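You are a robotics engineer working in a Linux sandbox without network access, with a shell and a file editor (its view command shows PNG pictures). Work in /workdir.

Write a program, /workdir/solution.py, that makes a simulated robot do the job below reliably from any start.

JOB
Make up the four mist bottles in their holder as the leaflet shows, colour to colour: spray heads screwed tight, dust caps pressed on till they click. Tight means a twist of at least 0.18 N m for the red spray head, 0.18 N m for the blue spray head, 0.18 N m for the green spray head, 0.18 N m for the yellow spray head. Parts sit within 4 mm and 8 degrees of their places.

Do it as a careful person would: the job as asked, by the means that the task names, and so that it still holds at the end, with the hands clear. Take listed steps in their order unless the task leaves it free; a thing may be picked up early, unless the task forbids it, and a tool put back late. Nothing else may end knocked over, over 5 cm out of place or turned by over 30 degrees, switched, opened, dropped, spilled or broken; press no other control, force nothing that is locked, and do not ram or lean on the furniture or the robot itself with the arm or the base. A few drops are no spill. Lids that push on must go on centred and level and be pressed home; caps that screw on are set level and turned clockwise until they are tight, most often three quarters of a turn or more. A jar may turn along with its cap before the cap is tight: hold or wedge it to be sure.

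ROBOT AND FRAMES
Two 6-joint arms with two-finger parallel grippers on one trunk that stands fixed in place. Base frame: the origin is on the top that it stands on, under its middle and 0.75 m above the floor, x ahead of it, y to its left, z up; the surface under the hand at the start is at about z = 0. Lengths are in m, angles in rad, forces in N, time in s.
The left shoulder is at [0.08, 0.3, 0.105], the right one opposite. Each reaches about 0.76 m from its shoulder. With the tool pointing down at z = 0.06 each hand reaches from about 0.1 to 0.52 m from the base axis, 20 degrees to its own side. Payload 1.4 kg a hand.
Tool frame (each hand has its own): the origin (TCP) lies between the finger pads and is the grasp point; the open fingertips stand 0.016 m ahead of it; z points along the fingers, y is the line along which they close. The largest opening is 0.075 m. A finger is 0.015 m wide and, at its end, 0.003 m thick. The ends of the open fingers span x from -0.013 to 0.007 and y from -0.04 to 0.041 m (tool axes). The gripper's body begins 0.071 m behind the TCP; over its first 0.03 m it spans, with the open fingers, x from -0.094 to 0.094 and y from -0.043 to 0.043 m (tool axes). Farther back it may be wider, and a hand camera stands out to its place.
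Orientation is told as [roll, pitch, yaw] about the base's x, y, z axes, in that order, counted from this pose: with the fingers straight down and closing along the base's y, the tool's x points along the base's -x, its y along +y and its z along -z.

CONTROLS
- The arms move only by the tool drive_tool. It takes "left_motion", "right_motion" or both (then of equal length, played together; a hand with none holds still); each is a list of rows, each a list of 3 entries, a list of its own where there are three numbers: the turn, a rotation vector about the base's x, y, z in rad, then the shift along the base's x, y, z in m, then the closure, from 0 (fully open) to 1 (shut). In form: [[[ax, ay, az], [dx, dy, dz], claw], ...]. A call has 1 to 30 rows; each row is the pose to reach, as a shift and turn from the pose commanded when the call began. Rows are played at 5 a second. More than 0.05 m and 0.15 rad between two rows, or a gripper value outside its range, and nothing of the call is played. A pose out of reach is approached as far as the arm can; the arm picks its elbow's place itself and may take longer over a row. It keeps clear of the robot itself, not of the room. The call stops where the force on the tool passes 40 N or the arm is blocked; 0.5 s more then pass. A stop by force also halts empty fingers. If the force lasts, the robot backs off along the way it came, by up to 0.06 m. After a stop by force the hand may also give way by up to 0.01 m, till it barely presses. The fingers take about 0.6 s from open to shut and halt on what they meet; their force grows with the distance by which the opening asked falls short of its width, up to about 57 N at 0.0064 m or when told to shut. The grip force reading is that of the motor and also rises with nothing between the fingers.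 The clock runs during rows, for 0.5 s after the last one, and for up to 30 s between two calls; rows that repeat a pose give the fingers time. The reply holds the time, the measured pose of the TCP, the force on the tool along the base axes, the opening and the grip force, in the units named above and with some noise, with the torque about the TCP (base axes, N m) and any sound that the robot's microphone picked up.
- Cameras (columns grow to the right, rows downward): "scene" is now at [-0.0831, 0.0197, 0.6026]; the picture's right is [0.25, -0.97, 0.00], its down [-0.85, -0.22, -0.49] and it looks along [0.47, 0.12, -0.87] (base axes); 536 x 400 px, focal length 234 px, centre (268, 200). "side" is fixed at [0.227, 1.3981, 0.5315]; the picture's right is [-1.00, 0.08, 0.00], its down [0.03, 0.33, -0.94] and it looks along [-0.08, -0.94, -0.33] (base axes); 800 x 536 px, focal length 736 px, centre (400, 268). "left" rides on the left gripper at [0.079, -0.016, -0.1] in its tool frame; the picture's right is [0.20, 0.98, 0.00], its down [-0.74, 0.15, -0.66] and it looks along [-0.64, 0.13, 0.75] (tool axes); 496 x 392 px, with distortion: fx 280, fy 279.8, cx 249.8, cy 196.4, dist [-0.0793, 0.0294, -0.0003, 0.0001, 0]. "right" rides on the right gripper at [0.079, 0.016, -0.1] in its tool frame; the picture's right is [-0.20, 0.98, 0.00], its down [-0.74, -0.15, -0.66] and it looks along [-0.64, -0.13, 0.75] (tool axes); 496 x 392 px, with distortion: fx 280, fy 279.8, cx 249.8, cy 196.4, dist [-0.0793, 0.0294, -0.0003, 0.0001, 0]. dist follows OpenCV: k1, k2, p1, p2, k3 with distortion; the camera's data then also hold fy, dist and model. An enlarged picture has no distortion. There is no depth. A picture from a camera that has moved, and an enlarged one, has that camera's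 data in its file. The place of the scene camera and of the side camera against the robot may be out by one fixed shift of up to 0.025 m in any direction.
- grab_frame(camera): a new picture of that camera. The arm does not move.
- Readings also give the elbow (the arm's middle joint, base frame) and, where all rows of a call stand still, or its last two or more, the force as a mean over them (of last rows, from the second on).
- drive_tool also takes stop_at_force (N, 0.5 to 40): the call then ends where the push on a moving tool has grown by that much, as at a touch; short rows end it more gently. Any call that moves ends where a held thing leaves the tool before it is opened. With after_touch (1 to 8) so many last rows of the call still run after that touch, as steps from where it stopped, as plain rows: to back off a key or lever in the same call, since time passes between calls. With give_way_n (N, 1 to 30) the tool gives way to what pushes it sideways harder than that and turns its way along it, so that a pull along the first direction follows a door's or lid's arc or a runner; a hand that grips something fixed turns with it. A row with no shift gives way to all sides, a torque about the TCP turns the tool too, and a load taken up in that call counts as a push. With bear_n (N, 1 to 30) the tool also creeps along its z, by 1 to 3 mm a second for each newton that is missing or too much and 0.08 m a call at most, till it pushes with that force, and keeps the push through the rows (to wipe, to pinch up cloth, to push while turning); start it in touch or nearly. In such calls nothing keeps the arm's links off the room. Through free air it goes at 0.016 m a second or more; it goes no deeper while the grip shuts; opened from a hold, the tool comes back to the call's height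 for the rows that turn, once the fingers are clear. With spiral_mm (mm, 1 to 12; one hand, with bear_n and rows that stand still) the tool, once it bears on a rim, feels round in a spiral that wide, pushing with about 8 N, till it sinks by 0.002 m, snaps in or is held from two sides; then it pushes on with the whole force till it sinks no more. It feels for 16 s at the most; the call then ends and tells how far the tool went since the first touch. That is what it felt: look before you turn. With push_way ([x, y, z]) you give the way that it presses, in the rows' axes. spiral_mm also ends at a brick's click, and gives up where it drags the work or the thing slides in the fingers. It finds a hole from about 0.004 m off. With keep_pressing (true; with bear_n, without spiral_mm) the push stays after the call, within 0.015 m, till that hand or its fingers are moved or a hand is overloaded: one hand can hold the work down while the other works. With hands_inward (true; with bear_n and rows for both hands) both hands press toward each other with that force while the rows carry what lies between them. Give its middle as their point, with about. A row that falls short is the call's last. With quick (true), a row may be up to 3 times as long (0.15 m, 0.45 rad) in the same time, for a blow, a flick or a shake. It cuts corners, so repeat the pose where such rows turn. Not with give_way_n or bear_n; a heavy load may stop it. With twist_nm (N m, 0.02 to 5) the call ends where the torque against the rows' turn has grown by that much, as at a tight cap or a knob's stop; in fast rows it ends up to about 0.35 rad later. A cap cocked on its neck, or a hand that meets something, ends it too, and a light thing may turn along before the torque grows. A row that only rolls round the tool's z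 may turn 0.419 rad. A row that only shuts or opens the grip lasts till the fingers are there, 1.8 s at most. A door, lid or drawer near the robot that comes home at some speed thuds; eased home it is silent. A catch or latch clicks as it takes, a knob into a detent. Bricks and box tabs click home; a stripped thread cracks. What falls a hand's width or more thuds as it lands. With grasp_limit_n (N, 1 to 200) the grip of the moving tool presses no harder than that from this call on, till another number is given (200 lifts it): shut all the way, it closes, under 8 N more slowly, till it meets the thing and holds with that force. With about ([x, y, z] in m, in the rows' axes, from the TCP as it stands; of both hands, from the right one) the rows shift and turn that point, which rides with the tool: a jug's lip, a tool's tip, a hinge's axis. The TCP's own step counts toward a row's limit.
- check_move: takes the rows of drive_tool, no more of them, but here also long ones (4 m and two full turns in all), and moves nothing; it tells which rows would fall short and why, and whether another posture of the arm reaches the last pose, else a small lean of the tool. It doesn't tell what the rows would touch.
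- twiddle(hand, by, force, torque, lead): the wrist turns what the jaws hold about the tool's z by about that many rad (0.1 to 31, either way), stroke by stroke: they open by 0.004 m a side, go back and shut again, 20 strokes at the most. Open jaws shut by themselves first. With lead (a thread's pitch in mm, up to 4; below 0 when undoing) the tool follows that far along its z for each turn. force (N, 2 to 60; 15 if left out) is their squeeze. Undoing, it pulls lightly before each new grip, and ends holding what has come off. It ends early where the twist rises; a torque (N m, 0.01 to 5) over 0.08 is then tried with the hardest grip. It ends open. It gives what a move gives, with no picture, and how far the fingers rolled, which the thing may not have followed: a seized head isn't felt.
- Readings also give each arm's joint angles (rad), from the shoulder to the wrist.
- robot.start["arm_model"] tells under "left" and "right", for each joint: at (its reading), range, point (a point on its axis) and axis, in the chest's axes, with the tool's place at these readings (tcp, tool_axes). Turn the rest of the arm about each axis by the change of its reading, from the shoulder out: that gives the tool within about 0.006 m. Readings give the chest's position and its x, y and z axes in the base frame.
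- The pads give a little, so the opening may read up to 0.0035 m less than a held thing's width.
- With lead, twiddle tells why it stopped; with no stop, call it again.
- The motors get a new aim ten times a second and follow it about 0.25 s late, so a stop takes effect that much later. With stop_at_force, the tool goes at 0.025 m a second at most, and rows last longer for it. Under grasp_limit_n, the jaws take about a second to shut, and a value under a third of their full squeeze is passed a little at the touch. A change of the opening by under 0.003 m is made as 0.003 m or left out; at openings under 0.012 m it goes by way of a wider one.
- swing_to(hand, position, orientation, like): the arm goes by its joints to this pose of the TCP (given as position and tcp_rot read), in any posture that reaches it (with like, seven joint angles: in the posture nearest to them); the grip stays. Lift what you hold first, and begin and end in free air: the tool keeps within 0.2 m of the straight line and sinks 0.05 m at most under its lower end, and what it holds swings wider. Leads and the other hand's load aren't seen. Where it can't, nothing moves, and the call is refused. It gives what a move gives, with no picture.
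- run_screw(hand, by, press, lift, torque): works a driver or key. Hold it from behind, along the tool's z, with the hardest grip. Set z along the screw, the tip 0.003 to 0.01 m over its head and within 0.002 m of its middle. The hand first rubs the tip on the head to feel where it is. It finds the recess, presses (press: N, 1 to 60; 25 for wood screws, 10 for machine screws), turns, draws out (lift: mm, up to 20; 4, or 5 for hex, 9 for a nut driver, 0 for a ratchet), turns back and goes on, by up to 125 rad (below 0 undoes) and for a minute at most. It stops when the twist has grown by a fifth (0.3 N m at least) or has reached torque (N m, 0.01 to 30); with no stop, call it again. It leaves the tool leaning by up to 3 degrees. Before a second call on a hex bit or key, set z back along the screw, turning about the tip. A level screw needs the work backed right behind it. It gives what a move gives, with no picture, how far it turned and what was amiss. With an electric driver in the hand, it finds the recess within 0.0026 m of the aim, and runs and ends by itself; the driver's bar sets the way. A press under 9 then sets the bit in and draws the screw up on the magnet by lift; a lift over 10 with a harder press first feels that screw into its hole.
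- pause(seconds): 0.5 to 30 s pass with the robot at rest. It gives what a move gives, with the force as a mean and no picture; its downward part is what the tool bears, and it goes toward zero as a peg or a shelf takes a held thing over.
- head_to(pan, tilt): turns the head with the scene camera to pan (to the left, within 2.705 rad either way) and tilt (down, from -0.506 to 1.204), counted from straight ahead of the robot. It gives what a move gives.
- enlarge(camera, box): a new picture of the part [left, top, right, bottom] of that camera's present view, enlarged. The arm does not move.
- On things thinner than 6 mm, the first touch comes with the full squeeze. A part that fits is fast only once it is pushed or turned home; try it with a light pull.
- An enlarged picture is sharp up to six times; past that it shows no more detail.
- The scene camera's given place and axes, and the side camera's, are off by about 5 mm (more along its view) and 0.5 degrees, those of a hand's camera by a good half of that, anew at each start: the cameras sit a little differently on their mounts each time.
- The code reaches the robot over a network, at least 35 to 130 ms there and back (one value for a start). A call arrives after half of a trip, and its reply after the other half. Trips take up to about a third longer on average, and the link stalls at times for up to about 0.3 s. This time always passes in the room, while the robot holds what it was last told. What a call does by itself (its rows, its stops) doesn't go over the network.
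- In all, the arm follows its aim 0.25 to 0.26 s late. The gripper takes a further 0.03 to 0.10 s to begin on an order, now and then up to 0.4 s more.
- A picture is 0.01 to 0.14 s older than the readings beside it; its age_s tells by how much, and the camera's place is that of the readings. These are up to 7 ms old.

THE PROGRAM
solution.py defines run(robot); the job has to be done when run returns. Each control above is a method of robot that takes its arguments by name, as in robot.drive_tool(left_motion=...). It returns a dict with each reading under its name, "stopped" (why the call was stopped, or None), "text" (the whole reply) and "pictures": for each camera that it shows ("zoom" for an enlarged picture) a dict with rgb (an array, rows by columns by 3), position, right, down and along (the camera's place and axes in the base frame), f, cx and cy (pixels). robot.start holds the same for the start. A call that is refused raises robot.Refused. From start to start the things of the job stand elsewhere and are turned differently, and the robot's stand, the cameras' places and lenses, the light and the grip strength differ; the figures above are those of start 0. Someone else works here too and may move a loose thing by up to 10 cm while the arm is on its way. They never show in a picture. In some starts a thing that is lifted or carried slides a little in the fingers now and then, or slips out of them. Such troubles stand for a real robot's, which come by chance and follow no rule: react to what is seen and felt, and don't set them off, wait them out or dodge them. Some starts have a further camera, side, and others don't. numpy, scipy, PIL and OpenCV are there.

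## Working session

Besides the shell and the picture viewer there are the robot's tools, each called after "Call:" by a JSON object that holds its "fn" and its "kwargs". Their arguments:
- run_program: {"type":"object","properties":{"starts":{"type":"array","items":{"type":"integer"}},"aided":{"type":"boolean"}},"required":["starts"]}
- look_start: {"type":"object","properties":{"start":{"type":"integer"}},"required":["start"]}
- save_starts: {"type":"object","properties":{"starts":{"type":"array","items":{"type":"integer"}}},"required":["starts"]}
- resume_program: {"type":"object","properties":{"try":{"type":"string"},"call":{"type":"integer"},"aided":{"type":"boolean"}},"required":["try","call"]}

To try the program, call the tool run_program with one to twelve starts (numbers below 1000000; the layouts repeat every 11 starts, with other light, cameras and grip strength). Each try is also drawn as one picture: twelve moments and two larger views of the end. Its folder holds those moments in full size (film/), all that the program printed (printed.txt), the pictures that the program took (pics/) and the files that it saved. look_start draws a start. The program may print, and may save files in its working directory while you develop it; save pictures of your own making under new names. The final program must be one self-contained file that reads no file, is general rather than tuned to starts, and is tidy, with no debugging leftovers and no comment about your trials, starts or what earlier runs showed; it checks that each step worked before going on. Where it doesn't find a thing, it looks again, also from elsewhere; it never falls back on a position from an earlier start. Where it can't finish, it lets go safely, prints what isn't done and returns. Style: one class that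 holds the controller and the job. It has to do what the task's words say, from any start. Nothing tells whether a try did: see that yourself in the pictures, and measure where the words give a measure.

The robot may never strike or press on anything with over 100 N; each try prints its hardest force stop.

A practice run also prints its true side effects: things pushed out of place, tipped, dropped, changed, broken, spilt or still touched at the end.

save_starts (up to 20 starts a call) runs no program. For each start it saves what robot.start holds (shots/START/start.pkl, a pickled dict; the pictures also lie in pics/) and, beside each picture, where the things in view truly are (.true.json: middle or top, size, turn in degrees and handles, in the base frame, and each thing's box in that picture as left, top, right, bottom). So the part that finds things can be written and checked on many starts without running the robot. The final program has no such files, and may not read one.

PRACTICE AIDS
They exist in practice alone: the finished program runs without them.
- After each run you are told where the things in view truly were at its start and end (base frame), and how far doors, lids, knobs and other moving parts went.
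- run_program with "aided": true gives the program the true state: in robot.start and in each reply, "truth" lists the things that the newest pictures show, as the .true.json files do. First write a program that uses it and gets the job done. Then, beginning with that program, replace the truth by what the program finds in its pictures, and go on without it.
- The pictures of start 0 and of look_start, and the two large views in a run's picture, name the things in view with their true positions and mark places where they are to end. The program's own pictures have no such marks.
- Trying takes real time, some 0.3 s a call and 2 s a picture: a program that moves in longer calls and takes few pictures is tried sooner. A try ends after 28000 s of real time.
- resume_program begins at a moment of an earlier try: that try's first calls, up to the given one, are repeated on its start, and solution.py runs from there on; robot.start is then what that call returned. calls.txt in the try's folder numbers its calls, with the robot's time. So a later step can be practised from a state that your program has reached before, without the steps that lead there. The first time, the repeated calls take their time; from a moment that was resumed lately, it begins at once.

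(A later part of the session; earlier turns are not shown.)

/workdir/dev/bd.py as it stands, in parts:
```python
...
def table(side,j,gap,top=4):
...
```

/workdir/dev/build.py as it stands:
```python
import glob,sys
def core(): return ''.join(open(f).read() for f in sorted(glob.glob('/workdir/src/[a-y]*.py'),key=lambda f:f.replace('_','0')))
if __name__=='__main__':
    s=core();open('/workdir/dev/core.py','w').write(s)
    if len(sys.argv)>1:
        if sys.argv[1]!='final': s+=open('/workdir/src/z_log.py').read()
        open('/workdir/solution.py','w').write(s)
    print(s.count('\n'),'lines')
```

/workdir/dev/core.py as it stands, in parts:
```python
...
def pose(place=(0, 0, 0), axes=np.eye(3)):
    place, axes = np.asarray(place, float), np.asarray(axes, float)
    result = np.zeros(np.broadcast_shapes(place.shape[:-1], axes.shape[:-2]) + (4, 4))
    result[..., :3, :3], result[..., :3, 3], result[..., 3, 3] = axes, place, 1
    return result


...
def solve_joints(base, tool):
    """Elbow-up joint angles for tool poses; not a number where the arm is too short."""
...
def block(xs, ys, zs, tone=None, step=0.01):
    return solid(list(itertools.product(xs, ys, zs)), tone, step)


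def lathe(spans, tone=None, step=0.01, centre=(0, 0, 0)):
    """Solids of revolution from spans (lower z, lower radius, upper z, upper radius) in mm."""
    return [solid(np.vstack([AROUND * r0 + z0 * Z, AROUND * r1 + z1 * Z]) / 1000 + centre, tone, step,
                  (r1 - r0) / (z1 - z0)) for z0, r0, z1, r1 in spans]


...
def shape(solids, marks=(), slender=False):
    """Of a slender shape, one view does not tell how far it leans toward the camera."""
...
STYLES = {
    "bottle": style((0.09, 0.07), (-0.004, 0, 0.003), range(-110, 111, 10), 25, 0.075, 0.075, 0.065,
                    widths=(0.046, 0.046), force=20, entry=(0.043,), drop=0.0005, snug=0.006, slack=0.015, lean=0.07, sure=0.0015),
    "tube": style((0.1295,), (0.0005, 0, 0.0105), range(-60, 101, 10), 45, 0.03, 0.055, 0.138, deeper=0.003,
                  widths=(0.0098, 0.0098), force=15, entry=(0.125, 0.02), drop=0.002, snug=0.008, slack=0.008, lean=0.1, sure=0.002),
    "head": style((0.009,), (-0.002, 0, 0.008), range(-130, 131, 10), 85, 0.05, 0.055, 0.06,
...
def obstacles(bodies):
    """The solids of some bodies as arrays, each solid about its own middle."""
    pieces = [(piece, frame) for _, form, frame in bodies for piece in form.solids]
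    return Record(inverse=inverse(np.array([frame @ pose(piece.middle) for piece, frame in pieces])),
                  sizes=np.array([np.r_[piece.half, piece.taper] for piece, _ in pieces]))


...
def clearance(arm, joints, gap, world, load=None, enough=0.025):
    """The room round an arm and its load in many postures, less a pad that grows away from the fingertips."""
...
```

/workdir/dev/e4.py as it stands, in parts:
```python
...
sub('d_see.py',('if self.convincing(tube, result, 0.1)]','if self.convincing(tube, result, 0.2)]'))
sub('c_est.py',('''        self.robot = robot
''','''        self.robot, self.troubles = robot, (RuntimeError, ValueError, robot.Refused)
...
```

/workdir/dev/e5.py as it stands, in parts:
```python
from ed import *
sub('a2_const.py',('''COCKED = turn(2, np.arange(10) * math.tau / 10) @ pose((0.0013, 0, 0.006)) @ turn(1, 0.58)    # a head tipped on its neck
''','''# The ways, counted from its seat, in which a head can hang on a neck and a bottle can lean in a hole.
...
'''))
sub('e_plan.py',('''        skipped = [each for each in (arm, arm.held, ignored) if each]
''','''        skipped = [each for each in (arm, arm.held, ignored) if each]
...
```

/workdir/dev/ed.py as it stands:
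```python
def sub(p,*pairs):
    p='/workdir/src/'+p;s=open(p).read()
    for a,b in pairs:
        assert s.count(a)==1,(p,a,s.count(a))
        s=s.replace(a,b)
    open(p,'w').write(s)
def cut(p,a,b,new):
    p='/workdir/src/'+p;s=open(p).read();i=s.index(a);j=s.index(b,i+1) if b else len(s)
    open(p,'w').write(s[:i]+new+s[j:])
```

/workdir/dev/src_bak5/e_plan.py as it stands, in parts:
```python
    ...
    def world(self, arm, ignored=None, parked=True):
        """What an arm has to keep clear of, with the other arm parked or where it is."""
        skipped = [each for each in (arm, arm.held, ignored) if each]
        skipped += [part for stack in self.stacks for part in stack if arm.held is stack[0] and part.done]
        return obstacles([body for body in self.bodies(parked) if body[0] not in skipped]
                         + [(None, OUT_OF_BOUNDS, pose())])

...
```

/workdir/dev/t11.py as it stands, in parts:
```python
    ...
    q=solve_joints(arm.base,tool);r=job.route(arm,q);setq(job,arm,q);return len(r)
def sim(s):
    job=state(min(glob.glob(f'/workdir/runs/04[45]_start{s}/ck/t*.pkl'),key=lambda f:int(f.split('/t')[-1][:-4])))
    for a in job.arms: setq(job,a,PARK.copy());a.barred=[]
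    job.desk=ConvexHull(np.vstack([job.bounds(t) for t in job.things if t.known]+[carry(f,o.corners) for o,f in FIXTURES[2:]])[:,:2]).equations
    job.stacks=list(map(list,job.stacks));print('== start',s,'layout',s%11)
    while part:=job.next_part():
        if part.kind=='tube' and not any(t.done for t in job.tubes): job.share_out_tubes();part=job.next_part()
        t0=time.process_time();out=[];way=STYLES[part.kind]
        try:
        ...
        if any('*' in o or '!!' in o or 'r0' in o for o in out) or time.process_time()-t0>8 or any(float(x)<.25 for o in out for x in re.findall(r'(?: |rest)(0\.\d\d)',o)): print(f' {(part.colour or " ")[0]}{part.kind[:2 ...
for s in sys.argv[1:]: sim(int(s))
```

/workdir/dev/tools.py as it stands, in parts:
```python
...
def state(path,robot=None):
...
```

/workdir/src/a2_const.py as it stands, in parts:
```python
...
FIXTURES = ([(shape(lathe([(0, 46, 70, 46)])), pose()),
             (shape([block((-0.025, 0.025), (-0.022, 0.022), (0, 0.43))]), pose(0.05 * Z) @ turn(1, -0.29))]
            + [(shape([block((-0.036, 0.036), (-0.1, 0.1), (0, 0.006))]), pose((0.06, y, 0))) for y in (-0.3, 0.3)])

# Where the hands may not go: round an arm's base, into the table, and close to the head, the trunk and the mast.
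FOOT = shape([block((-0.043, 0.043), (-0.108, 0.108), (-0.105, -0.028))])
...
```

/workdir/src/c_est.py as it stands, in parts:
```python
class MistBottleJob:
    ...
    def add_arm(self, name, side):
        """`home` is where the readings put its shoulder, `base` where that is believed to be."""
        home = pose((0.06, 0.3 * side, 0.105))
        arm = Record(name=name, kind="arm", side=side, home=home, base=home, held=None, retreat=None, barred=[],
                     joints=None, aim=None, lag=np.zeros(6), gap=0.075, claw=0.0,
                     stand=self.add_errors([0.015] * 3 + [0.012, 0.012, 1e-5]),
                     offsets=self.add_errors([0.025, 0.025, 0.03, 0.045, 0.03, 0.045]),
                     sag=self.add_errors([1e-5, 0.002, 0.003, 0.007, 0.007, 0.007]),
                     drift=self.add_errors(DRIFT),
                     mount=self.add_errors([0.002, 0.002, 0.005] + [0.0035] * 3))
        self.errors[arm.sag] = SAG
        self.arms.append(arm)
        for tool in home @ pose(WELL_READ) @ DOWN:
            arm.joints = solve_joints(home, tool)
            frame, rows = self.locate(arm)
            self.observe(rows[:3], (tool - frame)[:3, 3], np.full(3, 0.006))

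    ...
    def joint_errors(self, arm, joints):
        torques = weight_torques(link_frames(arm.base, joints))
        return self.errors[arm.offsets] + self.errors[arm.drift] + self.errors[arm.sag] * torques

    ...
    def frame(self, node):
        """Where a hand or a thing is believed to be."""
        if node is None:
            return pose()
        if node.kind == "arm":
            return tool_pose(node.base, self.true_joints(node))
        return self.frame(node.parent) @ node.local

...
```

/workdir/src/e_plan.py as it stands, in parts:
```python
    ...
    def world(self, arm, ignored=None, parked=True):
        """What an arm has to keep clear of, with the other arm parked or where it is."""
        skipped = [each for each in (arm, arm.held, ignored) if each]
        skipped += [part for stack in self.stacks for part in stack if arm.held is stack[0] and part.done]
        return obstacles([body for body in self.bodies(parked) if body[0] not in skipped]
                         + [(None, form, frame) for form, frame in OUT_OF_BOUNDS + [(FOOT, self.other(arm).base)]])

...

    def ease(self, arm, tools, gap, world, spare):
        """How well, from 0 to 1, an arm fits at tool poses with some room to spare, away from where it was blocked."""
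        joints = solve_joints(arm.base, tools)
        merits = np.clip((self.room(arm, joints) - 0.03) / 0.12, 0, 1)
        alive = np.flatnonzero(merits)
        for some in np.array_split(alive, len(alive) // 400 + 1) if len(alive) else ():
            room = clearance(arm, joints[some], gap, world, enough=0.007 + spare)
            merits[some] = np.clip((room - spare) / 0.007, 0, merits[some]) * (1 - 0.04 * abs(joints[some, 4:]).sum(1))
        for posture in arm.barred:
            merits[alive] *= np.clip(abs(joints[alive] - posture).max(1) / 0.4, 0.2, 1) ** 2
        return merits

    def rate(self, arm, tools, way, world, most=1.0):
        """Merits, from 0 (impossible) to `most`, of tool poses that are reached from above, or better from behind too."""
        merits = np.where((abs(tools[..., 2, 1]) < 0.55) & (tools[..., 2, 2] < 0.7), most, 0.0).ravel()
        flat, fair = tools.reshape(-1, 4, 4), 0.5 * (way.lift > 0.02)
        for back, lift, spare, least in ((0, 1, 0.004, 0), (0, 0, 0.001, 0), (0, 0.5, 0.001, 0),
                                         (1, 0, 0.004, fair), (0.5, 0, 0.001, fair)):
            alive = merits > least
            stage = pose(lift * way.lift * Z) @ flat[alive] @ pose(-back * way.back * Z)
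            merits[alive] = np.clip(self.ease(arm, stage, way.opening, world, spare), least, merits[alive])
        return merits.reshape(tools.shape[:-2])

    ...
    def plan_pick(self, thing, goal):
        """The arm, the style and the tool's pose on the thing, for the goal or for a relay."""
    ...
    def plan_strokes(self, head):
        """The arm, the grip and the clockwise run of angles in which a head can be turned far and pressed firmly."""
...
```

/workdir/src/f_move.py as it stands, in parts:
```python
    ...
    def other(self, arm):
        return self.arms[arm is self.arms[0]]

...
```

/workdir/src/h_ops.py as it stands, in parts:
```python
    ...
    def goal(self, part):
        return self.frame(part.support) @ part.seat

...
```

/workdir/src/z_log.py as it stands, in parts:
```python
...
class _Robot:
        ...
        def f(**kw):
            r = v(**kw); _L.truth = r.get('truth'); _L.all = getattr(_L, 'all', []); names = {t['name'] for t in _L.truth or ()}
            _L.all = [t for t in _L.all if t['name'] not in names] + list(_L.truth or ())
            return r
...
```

```bash
cd /workdir/dev; export PYTHONPATH=$PYTHONPATH:/workdir/dev:/workdir; python - <<'E'
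from ed import *
cut('a2_const.py',"# Where the hands may not go: round","EASEL =","""FOOT = shape([block((-0.043, 0.043), (-0.108, 0.108), (-0.105, -0.028))])    # an arm's base, with a margin
OUT_OF_BOUNDS = shape([block((-1, 1.2), (-1.2, 1.2), (-0.2, -0.002), step=1),
                       block((-0.17, -0.02), (-0.07, 0.09), (0.42, 0.7), step=1)])    # the table and the head
# The robot may refuse to take a hand this close to its trunk, its mast and the arms' bases.
SHUNNED = ([(shape(lathe([(0, 56, 80, 56)])), pose()),
            (shape([block((-0.034, 0.034), (-0.031, 0.031), (0, 0.43), step=1)]), FIXTURES[1][1])]
           + [(FOOT, pose((0.06, y, 0.105))) for y in (-0.3, 0.3)])
""")
sub('e_plan.py',("+ [(None, form, frame) for form, frame in OUT_OF_BOUNDS + [(FOOT, self.other(arm).base)]])","+ [(None, OUT_OF_BOUNDS, pose())])"))
cut('e_plan.py',"    def ease(","    def rate(",'''    def ease(self, arm, tools, gap, world, spare):
        """How well, from 0 to 1, an arm fits at tool poses with some room to spare."""
        joints = solve_joints(arm.base, tools)
        merits = np.clip((self.room(arm, joints) - 0.03) / 0.12, 0, 1)
        alive, shunned = np.flatnonzero(merits), obstacles([(None, form, frame) for form, frame in SHUNNED])
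        for some in np.array_split(alive, len(alive) // 400 + 1) if len(alive) else ():
            room = clearance(arm, joints[some], gap, world, enough=0.007 + spare)
            merits[some] = np.clip((room - spare) / 0.007, 0, merits[some])
            some = some[merits[some] > 0]
            merits[some] *= np.interp(clearance(arm, joints[some], gap, shunned, enough=0.002), (-0.012, 0.002), (0.1, 1))
            merits[some] *= 1 - 0.04 * abs(joints[some, 4:]).sum(1)
            for posture in arm.barred:
                merits[some] *= np.clip(abs(joints[some] - posture).max(1) / 0.4, 0.2, 1) ** 2
        return merits

''')
sub('c_est.py',('''        """`home` is where the readings put its shoulder, `base` where that is believed to be."""''',
'''        """`home` is where the readings put its shoulder, `base` where that is believed to be.

        `barred` lists the postures in which it has been blocked.
        """'''))
E
python build.py; sed -i 's/^def sim(s):/def sim(s):\n    T0=time.process_time()/; s/^for s in sys.argv\[1:\]: sim(int(s))/for s in sys.argv[1:]: t=time.process_time();sim(int(s));print("  cpu",round(time.process_time()-t))/' t11.py;  (timeout 560 python t11.py 85 86 87 88 89 90 76 > /tmp/o1.txt 2>&1 &  timeout 560 python t11.py 91 92 93 94 95 75 > /tmp/o2.txt 2>&1; wait); cat /tmp/o1.txt /tmp/o2.txt | cut -c1-150
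```

```text
2141 lines
== start 85 layout 8
 rbo   2s r L-20 0.10/0.10 r2 rest0.10 r1
 bbo   3s l L-20 0.10/0.10 r2 rest0.10 r2
 gbo   2s r L-30 0.10/0.10 r2 rest0.10 r2
 ybo   2s r L-30 0.10/0.10 r2 rest0.10 r2
  tu   1s r L-40 0.08/0.09 r2 rest0.00 r2
  tu   1s r L-40 0.08/0.09 r1 rest0.00 r2
  tu   1s r L-40 0.08/0.09 r1 rest0.00 r2
  tu   1s r L-40 0.07/0.09 r1 rest0.00 r2
 rhe   2s r L80 0.10/0.09 r2 rest0.10 r2 !! no hand can turn the red spray head
 bhe   5s r L260 0.10/0.00 r1 rest0.09 r2 r L-90 0.10/0.09 r1 rest0.09 r2 !! no hand can turn the blue spray head
 ghe   2s r L70 0.04/0.09 r2 rest0.09 r2 !! no hand can turn the green spray head
 yhe   1s r L-80 0.09/0.09 r1 rest0.09 r2 !! no hand can turn the yellow spray head
 rhe   2s l L270 0.10/0.10 r1 rest0.10 r1 !! no hand can turn the red spray head
 bhe   2s r L-80 0.09/0.10 r1 rest0.09 r1 !! no hand can turn the blue spray head
 ghe   1s l L-80 0.09/0.09 r2 rest0.09 r1 !! no hand can turn the green spray head
 yhe   1s r L-80 0.09/0.10 r2 rest0.09 r1 !! no hand can turn the yellow spray head
  cpu 28
== start 86 layout 9
 rbo   1s l L-20 0.10/0.10 r2 rest0.00 r1
 bbo   1s l L-30 0.10/0.10 r2 rest0.10 r2
 gbo   1s l L-50 0.10/0.09 r2 rest0.10 r2
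 ybo   1s l L-20 0.10/0.09 r2 rest0.10 r2
  tu   1s l L-50 0.07/0.09 r2 rest0.07 r2
  tu   0s l L-40 0.08/0.09 r1 rest0.00 r2
  tu   0s l L-40 0.07/0.09 r1 rest0.00 r2
  tu   0s l L-40 0.08/0.09 r1 rest0.00 r2
 rhe   2s l L80 0.04/0.09 r2 rest0.09 r2 !! no hand can turn the red spray head
 bhe   2s l L80 0.10/0.09 r1 rest0.09 r2 !! no hand can turn the blue spray head
 ghe   2s l L-80 0.07/0.09 r1 rest0.09 r2 !! no hand can turn the green spray head
 yhe   1s l L60 0.09/0.08 r1 rest0.09 r2 !! no hand can turn the yellow spray head
 rhe   1s l L-80 0.09/0.10 r2 rest0.09 r1 !! no hand can turn the red spray head
 bhe   1s l L-80 0.10/0.10 r1 rest0.09 r1 !! no hand can turn the blue spray head
 ghe   1s l L-70 0.09/0.09 r2 rest0.09 r1 !! no hand can turn the green spray head
 yhe   1s l L-50 0.09/0.09 r1 rest0.00 r1 !! no hand can turn the yellow spray head
  cpu 18
== start 87 layout 10
 rbo   3s l L-40 0.10/0.00 r1 rest0.10 r1 l L-20 0.10/0.05 r2 rest0.10 r1 l L-20 0.10/0.05 r1 rest0.10 r1 !! loop
 bbo   1s l L-40 0.10/0.09 r1 rest0.10 r2
 gbo   3s l L-60 0.10/0.00 r2 rest0.10 r1 l L-20 0.10/0.10 r2 rest0.10 r1
 ybo   1s l L-20 0.10/0.10 r2 rest0.10 r1
 rbo   1s l L-20 0.10/0.05 r3 rest0.05 r3
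  tu   0s r L-80 0.08/0.10 r1 rest0.04 r1
  tu   1s l L-50 0.07/0.09 r1 rest0.06 r2
  tu   1s l L-40 0.07/0.09 r1 rest0.00 r2
  tu   1s l L-40 0.07/0.09 r1 rest0.00 r2
 rhe   3s r L90 0.10/0.00 r1 rest0.09 r2 r L-90 0.09/0.10 r2 rest0.10 r2 !! no hand can turn the red spray head
 bhe   6s l L70 0.09/0.00 r2 rest0.09 r2 r L-90 0.09/0.10 r2 rest0.09 r2 !! no hand can turn the blue spray head
 ghe   5s r* L75 0.07/0.00 r2 rest0.09 r3 r L-90 0.09/0.10 r2 rest0.10 r3 !! no hand can turn the green spray head
 yhe   3s r L230 0.10/0.00 r1 rest0.09 r2 r L260 0.10/0.09 r1 rest0.10 r2 !! no hand can turn the yellow spray head
 rhe   1s r L-80 0.10/0.10 r1 rest0.09 r1 !! no hand can turn the red spray head
 bhe   1s r L-80 0.10/0.10 r1 rest0.09 r1 !! no hand can turn the blue spray head
 ghe   2s l L-80 0.09/0.09 r2 rest0.09 r1 !! no hand can turn the green spray head
 yhe   2s r L-90 0.10/0.10 r1 rest0.10 r1 !! no hand can turn the yellow spray head
  cpu 33
== start 88 layout 0
 rbo   2s l L-20 0.10/0.10 r1 rest0.10 r1
 bbo   4s l L-20 0.10/0.10 r2 rest0.10 r2
 gbo   7s l* L-10 0.07/0.00 r3 rest0.10 r1 l L-20 0.10/0.10 r2 rest0.10 r2
 ybo   2s l L-20 0.10/0.10 r2 rest0.10 r3
  tu   1s l L-60 0.07/0.09 r2 rest0.06 r1
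  tu   0s r L-60 0.07/0.09 r1 rest0.05 r1
  tu   0s r L-50 0.07/0.09 r1 rest0.06 r1
  tu   0s r L-40 0.07/0.09 r1 rest0.00 r2
 rhe   1s l L270 0.06/0.08 r1 rest0.09 r1 !! no hand can turn the red spray head
 bhe   4s r* L125 0.10/0.00 r1 rest0.09 r2 r L260 0.09/0.10 r2 rest0.10 r2 !! no hand can turn the blue spray head
 ghe   2s r L80 0.10/0.09 r2 rest0.10 r2 !! no hand can turn the green spray head
 yhe   2s r L270 0.09/0.10 r1 rest0.10 r2 !! no hand can turn the yellow spray head
 rhe   1s l L-70 0.10/0.10 r1 rest0.09 r1 !! no hand can turn the red spray head
 bhe   1s r L-90 0.09/0.09 r2 rest0.09 r1 !! no hand can turn the blue spray head
 ghe   2s l L270 0.09/0.09 r2 rest0.10 r1 !! no hand can turn the green spray head
 yhe   2s r L-80 0.09/0.10 r1 rest0.10 r1 !! no hand can turn the yellow spray head
  cpu 33
== start 89 layout 1
 rbo   2s l L-30 0.10/0.10 r2 rest0.10 r1
 bbo   2s l L-30 0.09/0.09 r2 rest0.10 r2
 gbo   2s r L-30 0.10/0.10 r2 rest0.10 r1
 ybo   2s r L-30 0.10/0.10 r2 rest0.10 r1
  tu   2s r L-50 0.07/0.00 r2 rest0.07 r2 l L-50 0.07/0.09 r1 rest0.07 r2
  tu   1s r L-40 0.08/0.09 r1 rest0.00 r2
  tu   1s r L-40 0.07/0.09 r1 rest0.00 r2
  tu   1s r L-40 0.08/0.09 r1 rest0.00 r2
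 rhe   6s r L230 0.10/0.00 r2 rest0.09 r2 l L-90 0.09/0.10 r1 rest0.10 r2 !! no hand can turn the red spray head
 bhe   2s r L-80 0.09/0.08 r1 rest0.09 r2 !! no hand can turn the blue spray head
 ghe   5s r L110 0.10/0.00 r1 rest0.09 r2 r L-90 0.09/0.09 r1 rest0.09 r2 !! no hand can turn the green spray head
 yhe   5s r L110 0.07/0.00 r1 rest0.09 r2 r L270 0.09/0.09 r1 rest0.09 r2 !! no hand can turn the yellow spray head
 rhe   1s l L-90 0.10/0.10 r1 rest0.10 r1 !! no hand can turn the red spray head
 bhe   2s r L-60 0.09/0.09 r2 rest0.00 r1 !! no hand can turn the blue spray head
 ghe   3s l L260 0.10/0.10 r1 rest0.10 r1 !! no hand can turn the green spray head
 yhe   2s l L-70 0.10/0.10 r1 rest0.09 r1 !! no hand can turn the yellow spray head
  cpu 40
== start 90 layout 2
 rbo   2s r L-20 0.10/0.10 r2 rest0.00 r1
 bbo   3s r L-30 0.10/0.10 r3 rest0.10 r2
 gbo   3s r L-30 0.10/0.10 r3 rest0.10 r3
 ybo   3s r L50 0.10/0.09 r2 rest0.09 r2
  tu   1s r L-40 0.08/0.09 r2 rest0.00 r2
  tu   1s r L-40 0.08/0.09 r1 rest0.00 r2
  tu   1s r L-40 0.07/0.09 r1 rest0.00 r1
  tu   1s r L-40 0.07/0.09 r1 rest0.00 r1
 rhe   6s r*** L115 0.04/0.00 r2 rest0.10 r2 l L260 0.10/0.10 r1 rest0.10 r2 !! no hand can turn the red spray head
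 bhe   7s r L260 0.10/0.00 r2 rest0.09 r3 r L-80 0.09/0.10 r1 rest0.09 r2 !! no hand can turn the blue spray head
 ghe   7s r*** L63 0.06/0.00 r2 rest0.09 r3 r L-80 0.09/0.10 r2 rest0.09 r2 !! no hand can turn the green spray head
 yhe   4s r L120 0.08/0.00 r1 rest0.09 r2 r L-80 0.09/0.09 r2 rest0.09 r2 !! no hand can turn the yellow spray head
 rhe   2s l L270 0.10/0.10 r1 rest0.10 r2 !! no hand can turn the red spray head
 bhe   1s r L-80 0.10/0.09 r1 rest0.09 r1 !! no hand can turn the blue spray head
 ghe   1s r L-30 0.10/0.10 r1 rest0.00 r1 !! no hand can turn the green spray head
 yhe   1s r L-80 0.09/0.09 r2 rest0.09 r1 !! no hand can turn the yellow spray head
  cpu 45
== start 76 layout 10
 rbo   4s l L-40 0.10/0.00 r1 rest0.10 r1 l L-20 0.10/0.04 r2 rest0.10 r1 l L-20 0.10/0.04 r1 rest0.10 r1 !! loop
 bbo   1s l L-40 0.10/0.10 r1 rest0.10 r2
 gbo   3s l L-60 0.10/0.01 r2 rest0.10 r1 l L-20 0.10/0.10 r2 rest0.10 r1
 ybo   1s l L-20 0.10/0.10 r2 rest0.10 r1
 rbo   3s l L-20 0.07/0.04 r2 rest0.04 r1
  tu   0s r L-70 0.07/0.10 r1 rest0.06 r1
  tu   1s l L-50 0.07/0.09 r1 rest0.05 r2
  tu   1s l L-40 0.07/0.09 r1 rest0.00 r1
  tu   1s l L-40 0.07/0.09 r1 rest0.00 r2
 rhe   3s r L90 0.10/0.00 r1 rest0.09 r1 r L270 0.09/0.10 r2 rest0.10 r3 !! no hand can turn the red spray head
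 bhe   7s l L70 0.09/0.00 r2 rest0.10 r2 r L260 0.10/0.10 r1 rest0.10 r2 !! no hand can turn the blue spray head
 ghe   6s r* L75 0.07/0.00 r2 rest0.09 r3 r L-90 0.09/0.10 r2 rest0.10 r2 !! no hand can turn the green spray head
 yhe   3s r L230 0.10/0.00 r1 rest0.09 r2 r L260 0.10/0.09 r1 rest0.10 r2 !! no hand can turn the yellow spray head
 rhe   1s r L-90 0.10/0.10 r1 rest0.10 r1 !! no hand can turn the red spray head
 bhe   1s r L260 0.10/0.10 r1 rest0.10 r1 !! no hand can turn the blue spray head
 ghe   2s r L-80 0.10/0.10 r1 rest0.09 r1 !! no hand can turn the green spray head
 yhe   1s r L-80 0.10/0.09 r1 rest0.09 r1 !! no hand can turn the yellow spray head
  cpu 40
== start 91 layout 3
 rbo   1s l L-20 0.10/0.10 r2 rest0.00 r1
 bbo   1s l L-20 0.10/0.10 r2 rest0.00 r2
 gbo   3s l L-20 0.10/0.10 r3 rest0.00 r2
 ybo   3s l L-20 0.10/0.10 r3 rest0.10 r2
  tu   0s r L-80 0.08/0.10 r1 rest0.03 r1
  tu   1s l L-50 0.07/0.09 r1 rest0.06 r1
  tu   0s r L-50 0.08/0.09 r1 rest0.06 r1
  tu   0s r L-40 0.07/0.09 r1 rest0.00 r1
 rhe   2s l L-80 0.05/0.09 r2 rest0.09 r3 !! no hand can turn the red spray head
 bhe   7s r*** L-45 0.08/0.00 r2 rest0.09 r3 l L80 0.10/0.09 r1 rest0.09 r2 !! no hand can turn the blue spray head
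 ghe   2s r L270 0.04/0.10 r1 rest0.10 r2 !! no hand can turn the green spray head
 yhe   5s l L250 0.09/0.00 r1 rest0.09 r2 r L270 0.10/0.10 r1 rest0.10 r2 !! no hand can turn the yellow spray head
 rhe   1s l L-70 0.09/0.09 r1 rest0.09 r2 !! no hand can turn the red spray head
 bhe   1s l L-80 0.09/0.10 r1 rest0.10 r1 !! no hand can turn the blue spray head
 ghe   2s l L70 0.09/0.09 r2 rest0.10 r1 !! no hand can turn the green spray head
 yhe   2s r L-80 0.10/0.10 r1 rest0.09 r1 !! no hand can turn the yellow spray head
  cpu 33
== start 92 layout 4
 rbo   1s l L-20 0.10/0.10 r1 rest0.10 r1
 bbo   1s r L-30 0.10/0.10 r2 rest0.00 r1
 gbo   2s l L-20 0.10/0.10 r2 rest0.10 r2
 ybo   2s l L-20 0.10/0.10 r2 rest0.10 r2
  tu   0s r L-60 0.07/0.09 r1 rest0.00 r2
  tu   0s r L-50 0.07/0.09 r1 rest0.00 r1
  tu   0s r L-40 0.08/0.09 r1 rest0.00 r1
  tu   0s r L-40 0.07/0.09 r1 rest0.00 r2
 rhe   5s r*** L224 0.10/0.00 r2 rest0.10 r2 r L-90 0.10/0.10 r2 rest0.10 r2 !! no hand can turn the red spray head
 bhe   2s r L70 0.08/0.09 r2 rest0.09 r2 !! no hand can turn the blue spray head
 ghe   5s l L260 0.09/0.00 r2 rest0.10 r1 l L270 0.10/0.10 r1 rest0.09 r2 !! no hand can turn the green spray head
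 yhe   5s r L100 0.07/0.00 r1 rest0.10 r2 l L270 0.10/0.10 r3 rest0.10 r2 !! no hand can turn the yellow spray head
 rhe   1s l L-80 0.09/0.09 r1 rest0.09 r1 !! no hand can turn the red spray head
 bhe   1s l L-70 0.09/0.09 r1 rest0.09 r1 !! no hand can turn the blue spray head
 ghe   1s l L-60 0.09/0.10 r1 rest0.00 r1 !! no hand can turn the green spray head
 yhe   2s r L270 0.10/0.10 r1 rest0.10 r2 !! no hand can turn the yellow spray head
  cpu 31
== start 93 layout 5
 rbo   1s l L-20 0.10/0.10 r2 rest0.00 r1
 bbo   1s r L-40 0.10/0.10 r2 rest0.10 r1
 gbo   1s l L-30 0.10/0.10 r2 rest0.10 r1
 ybo   1s l L-20 0.10/0.10 r3 rest0.10 r1
  tu   0s r L-50 0.08/0.09 r1 rest0.05 r2
  tu   1s r L-60 0.07/0.09 r1 rest0.05 r2
  tu   1s r L-80 0.09/0.10 r1 rest0.05 r2
  tu   0s l L-60 0.07/0.09 r1 rest0.06 r1
 rhe   5s r* L245 0.09/0.00 r1 rest0.10 r2 r L-90 0.10/0.10 r1 rest0.10 r2 !! no hand can turn the red spray head
 bhe   2s r L-90 0.10/0.10 r1 rest0.10 r2 !! no hand can turn the blue spray head
 ghe   4s l*** L222 0.07/0.00 r1 rest0.09 r2 l L-80 0.09/0.10 r2 rest0.10 r2 !! no hand can turn the green spray head
 yhe   3s l L80 0.10/0.09 r1 rest0.09 r2 !! no hand can turn the yellow spray head
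 rhe   2s r L-90 0.10/0.10 r1 rest0.10 r1 !! no hand can turn the red spray head
 bhe   1s r L-70 0.09/0.09 r1 rest0.09 r1 !! no hand can turn the blue spray head
 ghe   2s r L-90 0.09/0.10 r2 rest0.10 r1 !! no hand can turn the green spray head
 yhe   1s l L-80 0.09/0.10 r1 rest0.10 r2 !! no hand can turn the yellow spray head
  cpu 28
== start 94 layout 6
 rbo   1s l L-30 0.10/0.10 r2 rest0.10 r2
 bbo   2s l L-30 0.10/0.10 r2 rest0.10 r1
 gbo   2s l L-20 0.10/0.10 r2 rest0.10 r1
 ybo   1s l L-30 0.10/0.10 r2 rest0.10 r2
  tu   0s r L-40 0.07/0.09 r1 rest0.00 r2
  tu   0s r L-40 0.08/0.09 r1 rest0.00 r2
  tu   1s r L-50 0.08/0.09 r1 rest0.02 r1
  tu   1s r L-60 0.07/0.09 r1 rest0.04 r1
 rhe   2s r L270 0.10/0.10 r2 rest0.09 r2 !! no hand can turn the red spray head
 bhe   4s r L110 0.08/0.00 r1 rest0.09 r1 l L-90 0.09/0.10 r1 rest0.10 r2 !! no hand can turn the blue spray head
 ghe   4s r L230 0.08/0.00 r2 rest0.09 r2 r L270 0.09/0.10 r1 rest0.09 r2 !! no hand can turn the green spray head
 yhe   2s r L80 0.10/0.08 r1 rest0.09 r3 !! no hand can turn the yellow spray head
 rhe   2s l L-90 0.10/0.10 r2 rest0.10 r1 !! no hand can turn the red spray head
 bhe   2s l L-80 0.09/0.09 r1 rest0.09 r1 !! no hand can turn the blue spray head
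 ghe   2s l L-90 0.09/0.09 r2 rest0.10 r1 !! no hand can turn the green spray head
 yhe   2s l L-80 0.09/0.10 r1 rest0.09 r1 !! no hand can turn the yellow spray head
  cpu 29
== start 95 layout 7
 rbo   2s l L-20 0.10/0.10 r2 rest0.10 r2
 bbo   2s l L-30 0.10/0.10 r3 rest0.10 r2
 gbo   3s l L-20 0.10/0.10 r3 rest0.10 r3
 ybo   5s l L-20 0.10/0.10 r3 rest0.10 r3
  tu   1s l L-60 0.07/0.09 r2 rest0.06 r2
  tu   1s l L-50 0.08/0.08 r1 rest0.07 r1
  tu   1s l L-60 0.07/0.08 r1 rest0.06 r1
  tu   1s l L-50 0.07/0.09 r1 rest0.07 r1
 rhe   4s r L80 0.09/0.00 r2 rest0.09 r2 l L-80 0.09/0.10 r1 rest0.10 r1 !! no hand can turn the red spray head
 bhe   6s l* L215 0.09/0.00 r1 rest0.09 r2 l L-80 0.10/0.09 r2 rest0.09 r3 !! no hand can turn the blue spray head
 ghe   4s r L100 0.10/0.00 r1 rest0.09 r1 r L-90 0.09/0.10 r1 rest0.10 r2 !! no hand can turn the green spray head
 yhe   2s r L60 0.04/0.07 r1 rest0.09 r2 !! no hand can turn the yellow spray head
 rhe   1s l L-70 0.09/0.09 r1 rest0.09 r1 !! no hand can turn the red spray head
 bhe   2s l L80 0.07/0.07 r2 rest0.09 r1 !! no hand can turn the blue spray head
 ghe   2s r L-80 0.09/0.09 r1 rest0.10 r1 !! no hand can turn the green spray head
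 yhe   2s r L-90 0.09/0.10 r2 rest0.10 r2 !! no hand can turn the yellow spray head
  cpu 39
== start 75 layout 9
 rbo   1s l L-20 0.10/0.10 r2 rest0.00 r1
 bbo   1s l L-30 0.10/0.10 r2 rest0.10 r2
 gbo   2s l L-50 0.10/0.09 r2 rest0.10 r2
 ybo   2s l L-20 0.10/0.09 r2 rest0.10 r2
  tu   1s l L-50 0.07/0.09 r2 rest0.06 r2
  tu   1s l L-40 0.07/0.09 r1 rest0.00 r2
  tu   1s l L-40 0.08/0.09 r1 rest0.00 r2
  tu   0s l L-40 0.08/0.09 r1 rest0.00 r2
 rhe   3s l L80 0.05/0.09 r2 rest0.09 r3 !! no hand can turn the red spray head
 bhe   2s l L80 0.10/0.09 r1 rest0.09 r2 !! no hand can turn the blue spray head
 ghe   2s l L-80 0.07/0.09 r1 rest0.09 r2 !! no hand can turn the green spray head
 yhe   2s l L60 0.09/0.07 r1 rest0.09 r2 !! no hand can turn the yellow spray head
 rhe   1s l L-80 0.10/0.09 r1 rest0.09 r1 !! no hand can turn the red spray head
 bhe   1s l L-70 0.10/0.09 r1 rest0.09 r2 !! no hand can turn the blue spray head
 ghe   1s l L-80 0.09/0.09 r2 rest0.09 r1 !! no hand can turn the green spray head
 yhe   1s l L-30 0.10/0.10 r2 rest0.00 r1 !! no hand can turn the yellow spray head
  cpu 21
```

```bash
cd /workdir/dev; export PYTHONPATH=$PYTHONPATH:/workdir/dev:/workdir; python - <<'E'
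from ed import *
cut('a2_const.py',"# The robot may refuse","EASEL =","""# The robot may refuse to take a hand this close to its trunk, its mast and the other arm's base.
SHUNNED = {side: [(None, shape(lathe([(0, 56, 80, 56)])), pose()), (None, FOOT, pose((0.06, -0.3 * side, 0.105))),
                  (None, shape([block((-0.034, 0.034), (-0.031, 0.031), (0, 0.43), step=1)]), FIXTURES[1][1])]
           for side in (-1, 1)}
""")
sub('e_plan.py',("obstacles([(None, form, frame) for form, frame in SHUNNED])","obstacles(SHUNNED[arm.side])"))
E
python build.py;  (timeout 560 python t11.py 85 86 87 88 89 90 76 > /tmp/o1.txt 2>&1 &  timeout 560 python t11.py 91 92 93 94 95 75 > /tmp/o2.txt 2>&1; wait); cat /tmp/o1.txt /tmp/o2.txt | grep -v cpu | cut -c1-130 | head -40; grep cpu /tmp/o[12].txt | tr '\n' ' ' | sed 's#/tmp/o..txt:  cpu##g'
```

```text
2141 lines
== start 85 layout 8
 rca   9s r** L-0 0.61/0.00 r2 rest0.87 r2 l L-90 0.87/0.96 r2 r2 press r lean20
== start 86 layout 9
== start 87 layout 10
 rca   4s l** L0 0.55/0.00 r2 rest0.87 r1 r L270 0.87/1.00 r1 r2 press l lean40
 gca   5s l* L75 0.50/0.00 r1 rest0.74 r2 r L270 0.86/1.00 r1 r2 press l lean20
== start 88 layout 0
 gbo   5s l* L20 0.69/0.00 r2 rest0.95 r2 l L-20 1.00/0.98 r3 r2
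 bhe   4s r* L125 0.99/0.00 r1 rest0.94 r2 r L270 0.94/0.95 r2 r2 screw l lean20 arc110
== start 89 layout 1
== start 90 layout 2
 rhe   7s r*** L115 0.43/0.00 r2 rest0.93 r2 l L270 0.95/0.99 r1 r2 screw r lean20 arc120
 ghe   6s r*** L142 0.57/0.00 r2 rest0.64 r3 r L-70 0.92/0.90 r2 r2 screw r lean20 arc110
== start 76 layout 10
 rca   3s l** L0 0.54/0.00 r2 rest0.87 r1 r L270 0.87/1.00 r1 r2 press l lean40
 gca   1s l L70 0.17/0.71 r1 r2 press l lean20
== start 91 layout 3
 bhe   5s l* L125 0.44/0.00 r1 rest0.92 r3 l L-70 0.92/0.92 r3 r2 screw l lean15 arc100
 rca   3s l** L180 0.81/0.00 r1 rest0.77 r2 l L-70 0.77/0.90 r2 r2 press l lean20
 bca   5s r* L225 0.50/0.00 r2 rest0.50 r1 r L270 0.88/0.96 r2 r2 press l lean20
== start 92 layout 4
 rhe   5s r*** L224 0.98/0.00 r2 rest0.96 r2 r L-90 0.97/0.95 r2 r2 screw l lean20 arc100
 bca   4s l* L75 0.71/0.00 r3 rest0.74 r2 r L-90 0.86/0.95 r2 r2 press l lean20
 gca  10s r** L0 0.69/0.00 r2 rest0.84 r4 r L-90 0.88/0.95 r2 r2 press r lean20
== start 93 layout 5
 ghe   3s l*** L222 0.52/0.00 r1 rest0.88 r2 l L-80 0.96/0.88 r2 r2 screw l lean15 arc130
 yca   1s l L-80 0.19/0.93 r2 r2 press l lean20
== start 94 layout 6
== start 95 layout 7
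== start 75 layout 9
 37  22  40  32  41  39  33  30  41  22  27  38  23 
```

```bash
cd /workdir/dev; export PYTHONPATH=$PYTHONPATH:/workdir/dev:/workdir; cat > t22.py <<'E'
import os;os.environ['OPENBLAS_NUM_THREADS']='1'
from tools import *
from bd import table
job=state('/workdir/runs/045_start86/ck/t1344.pkl')
for a in job.arms: a.barred=[]
part=job.caps[3]
for k in range(4):
    arm,way,grip=job.plan_pick(part,job.goal(part));T=job.frame(part)@grip;q=solve_joints(arm.base,T)
    print(arm.name,way is STYLES['cap'],np.round(q,2).tolist(),[f'{n} {d:.0f}' for d,n in table(arm.side,q-job.joint_errors(arm,q),way.opening,2)],job.rate(arm,T[None],way,job.world(arm,part)))
    arm.barred.append(q);part.tries+=1
job=state('/workdir/runs/045_start87/ck/'+sorted(os.listdir('/workdir/runs/045_start87/ck'),key=lambda f:abs(int(f[1:-4])-895) if f[0]=='t' else 9999)[0])
for a in job.arms: a.barred=[]
h=job.heads[0];h.tries=0
arm,grip,ang=job.plan_strokes(h);print(arm.name,math.degrees(math.acos(-grip[2,2])),np.degrees(np.ptp(ang)))
E
python t22.py
```

```text
right True [1.61, 0.63, 1.41, 0.94, -0.01, -0.04] ['fin-3/ofoot 5', 'fin-4/ofoot 5'] [0.7]
right False [1.72, 0.65, 1.39, 1.11, -0.0, -1.51] ['fin-4/ofoot 7', 'fin-5/ofoot 7'] [0.8]
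right False [1.51, 0.67, 1.37, 1.12, -0.0, 1.43] ['fin+4/ofoot 2', 'fin+3/ofoot 5'] [0.8]
left False [-1.4, -0.31, 2.49, 0.95, 0.02, -1.48] ['fin+5/foot 21', 'fin+4/foot 22'] [0.8]
left 25.000000000000004 39.99999999999996
```

```bash
cd /workdir/dev; export PYTHONPATH=$PYTHONPATH:/workdir/dev:/workdir; echo '{"do":"job.run()","maxfail":12}' > opts.json; python build.py dev; df -h /workdir | tail -1; du -sh ../runs
```

```text
2331 lines
/dev/vda        252G  7.4G   74G  10% /
5.7G	../runs
```

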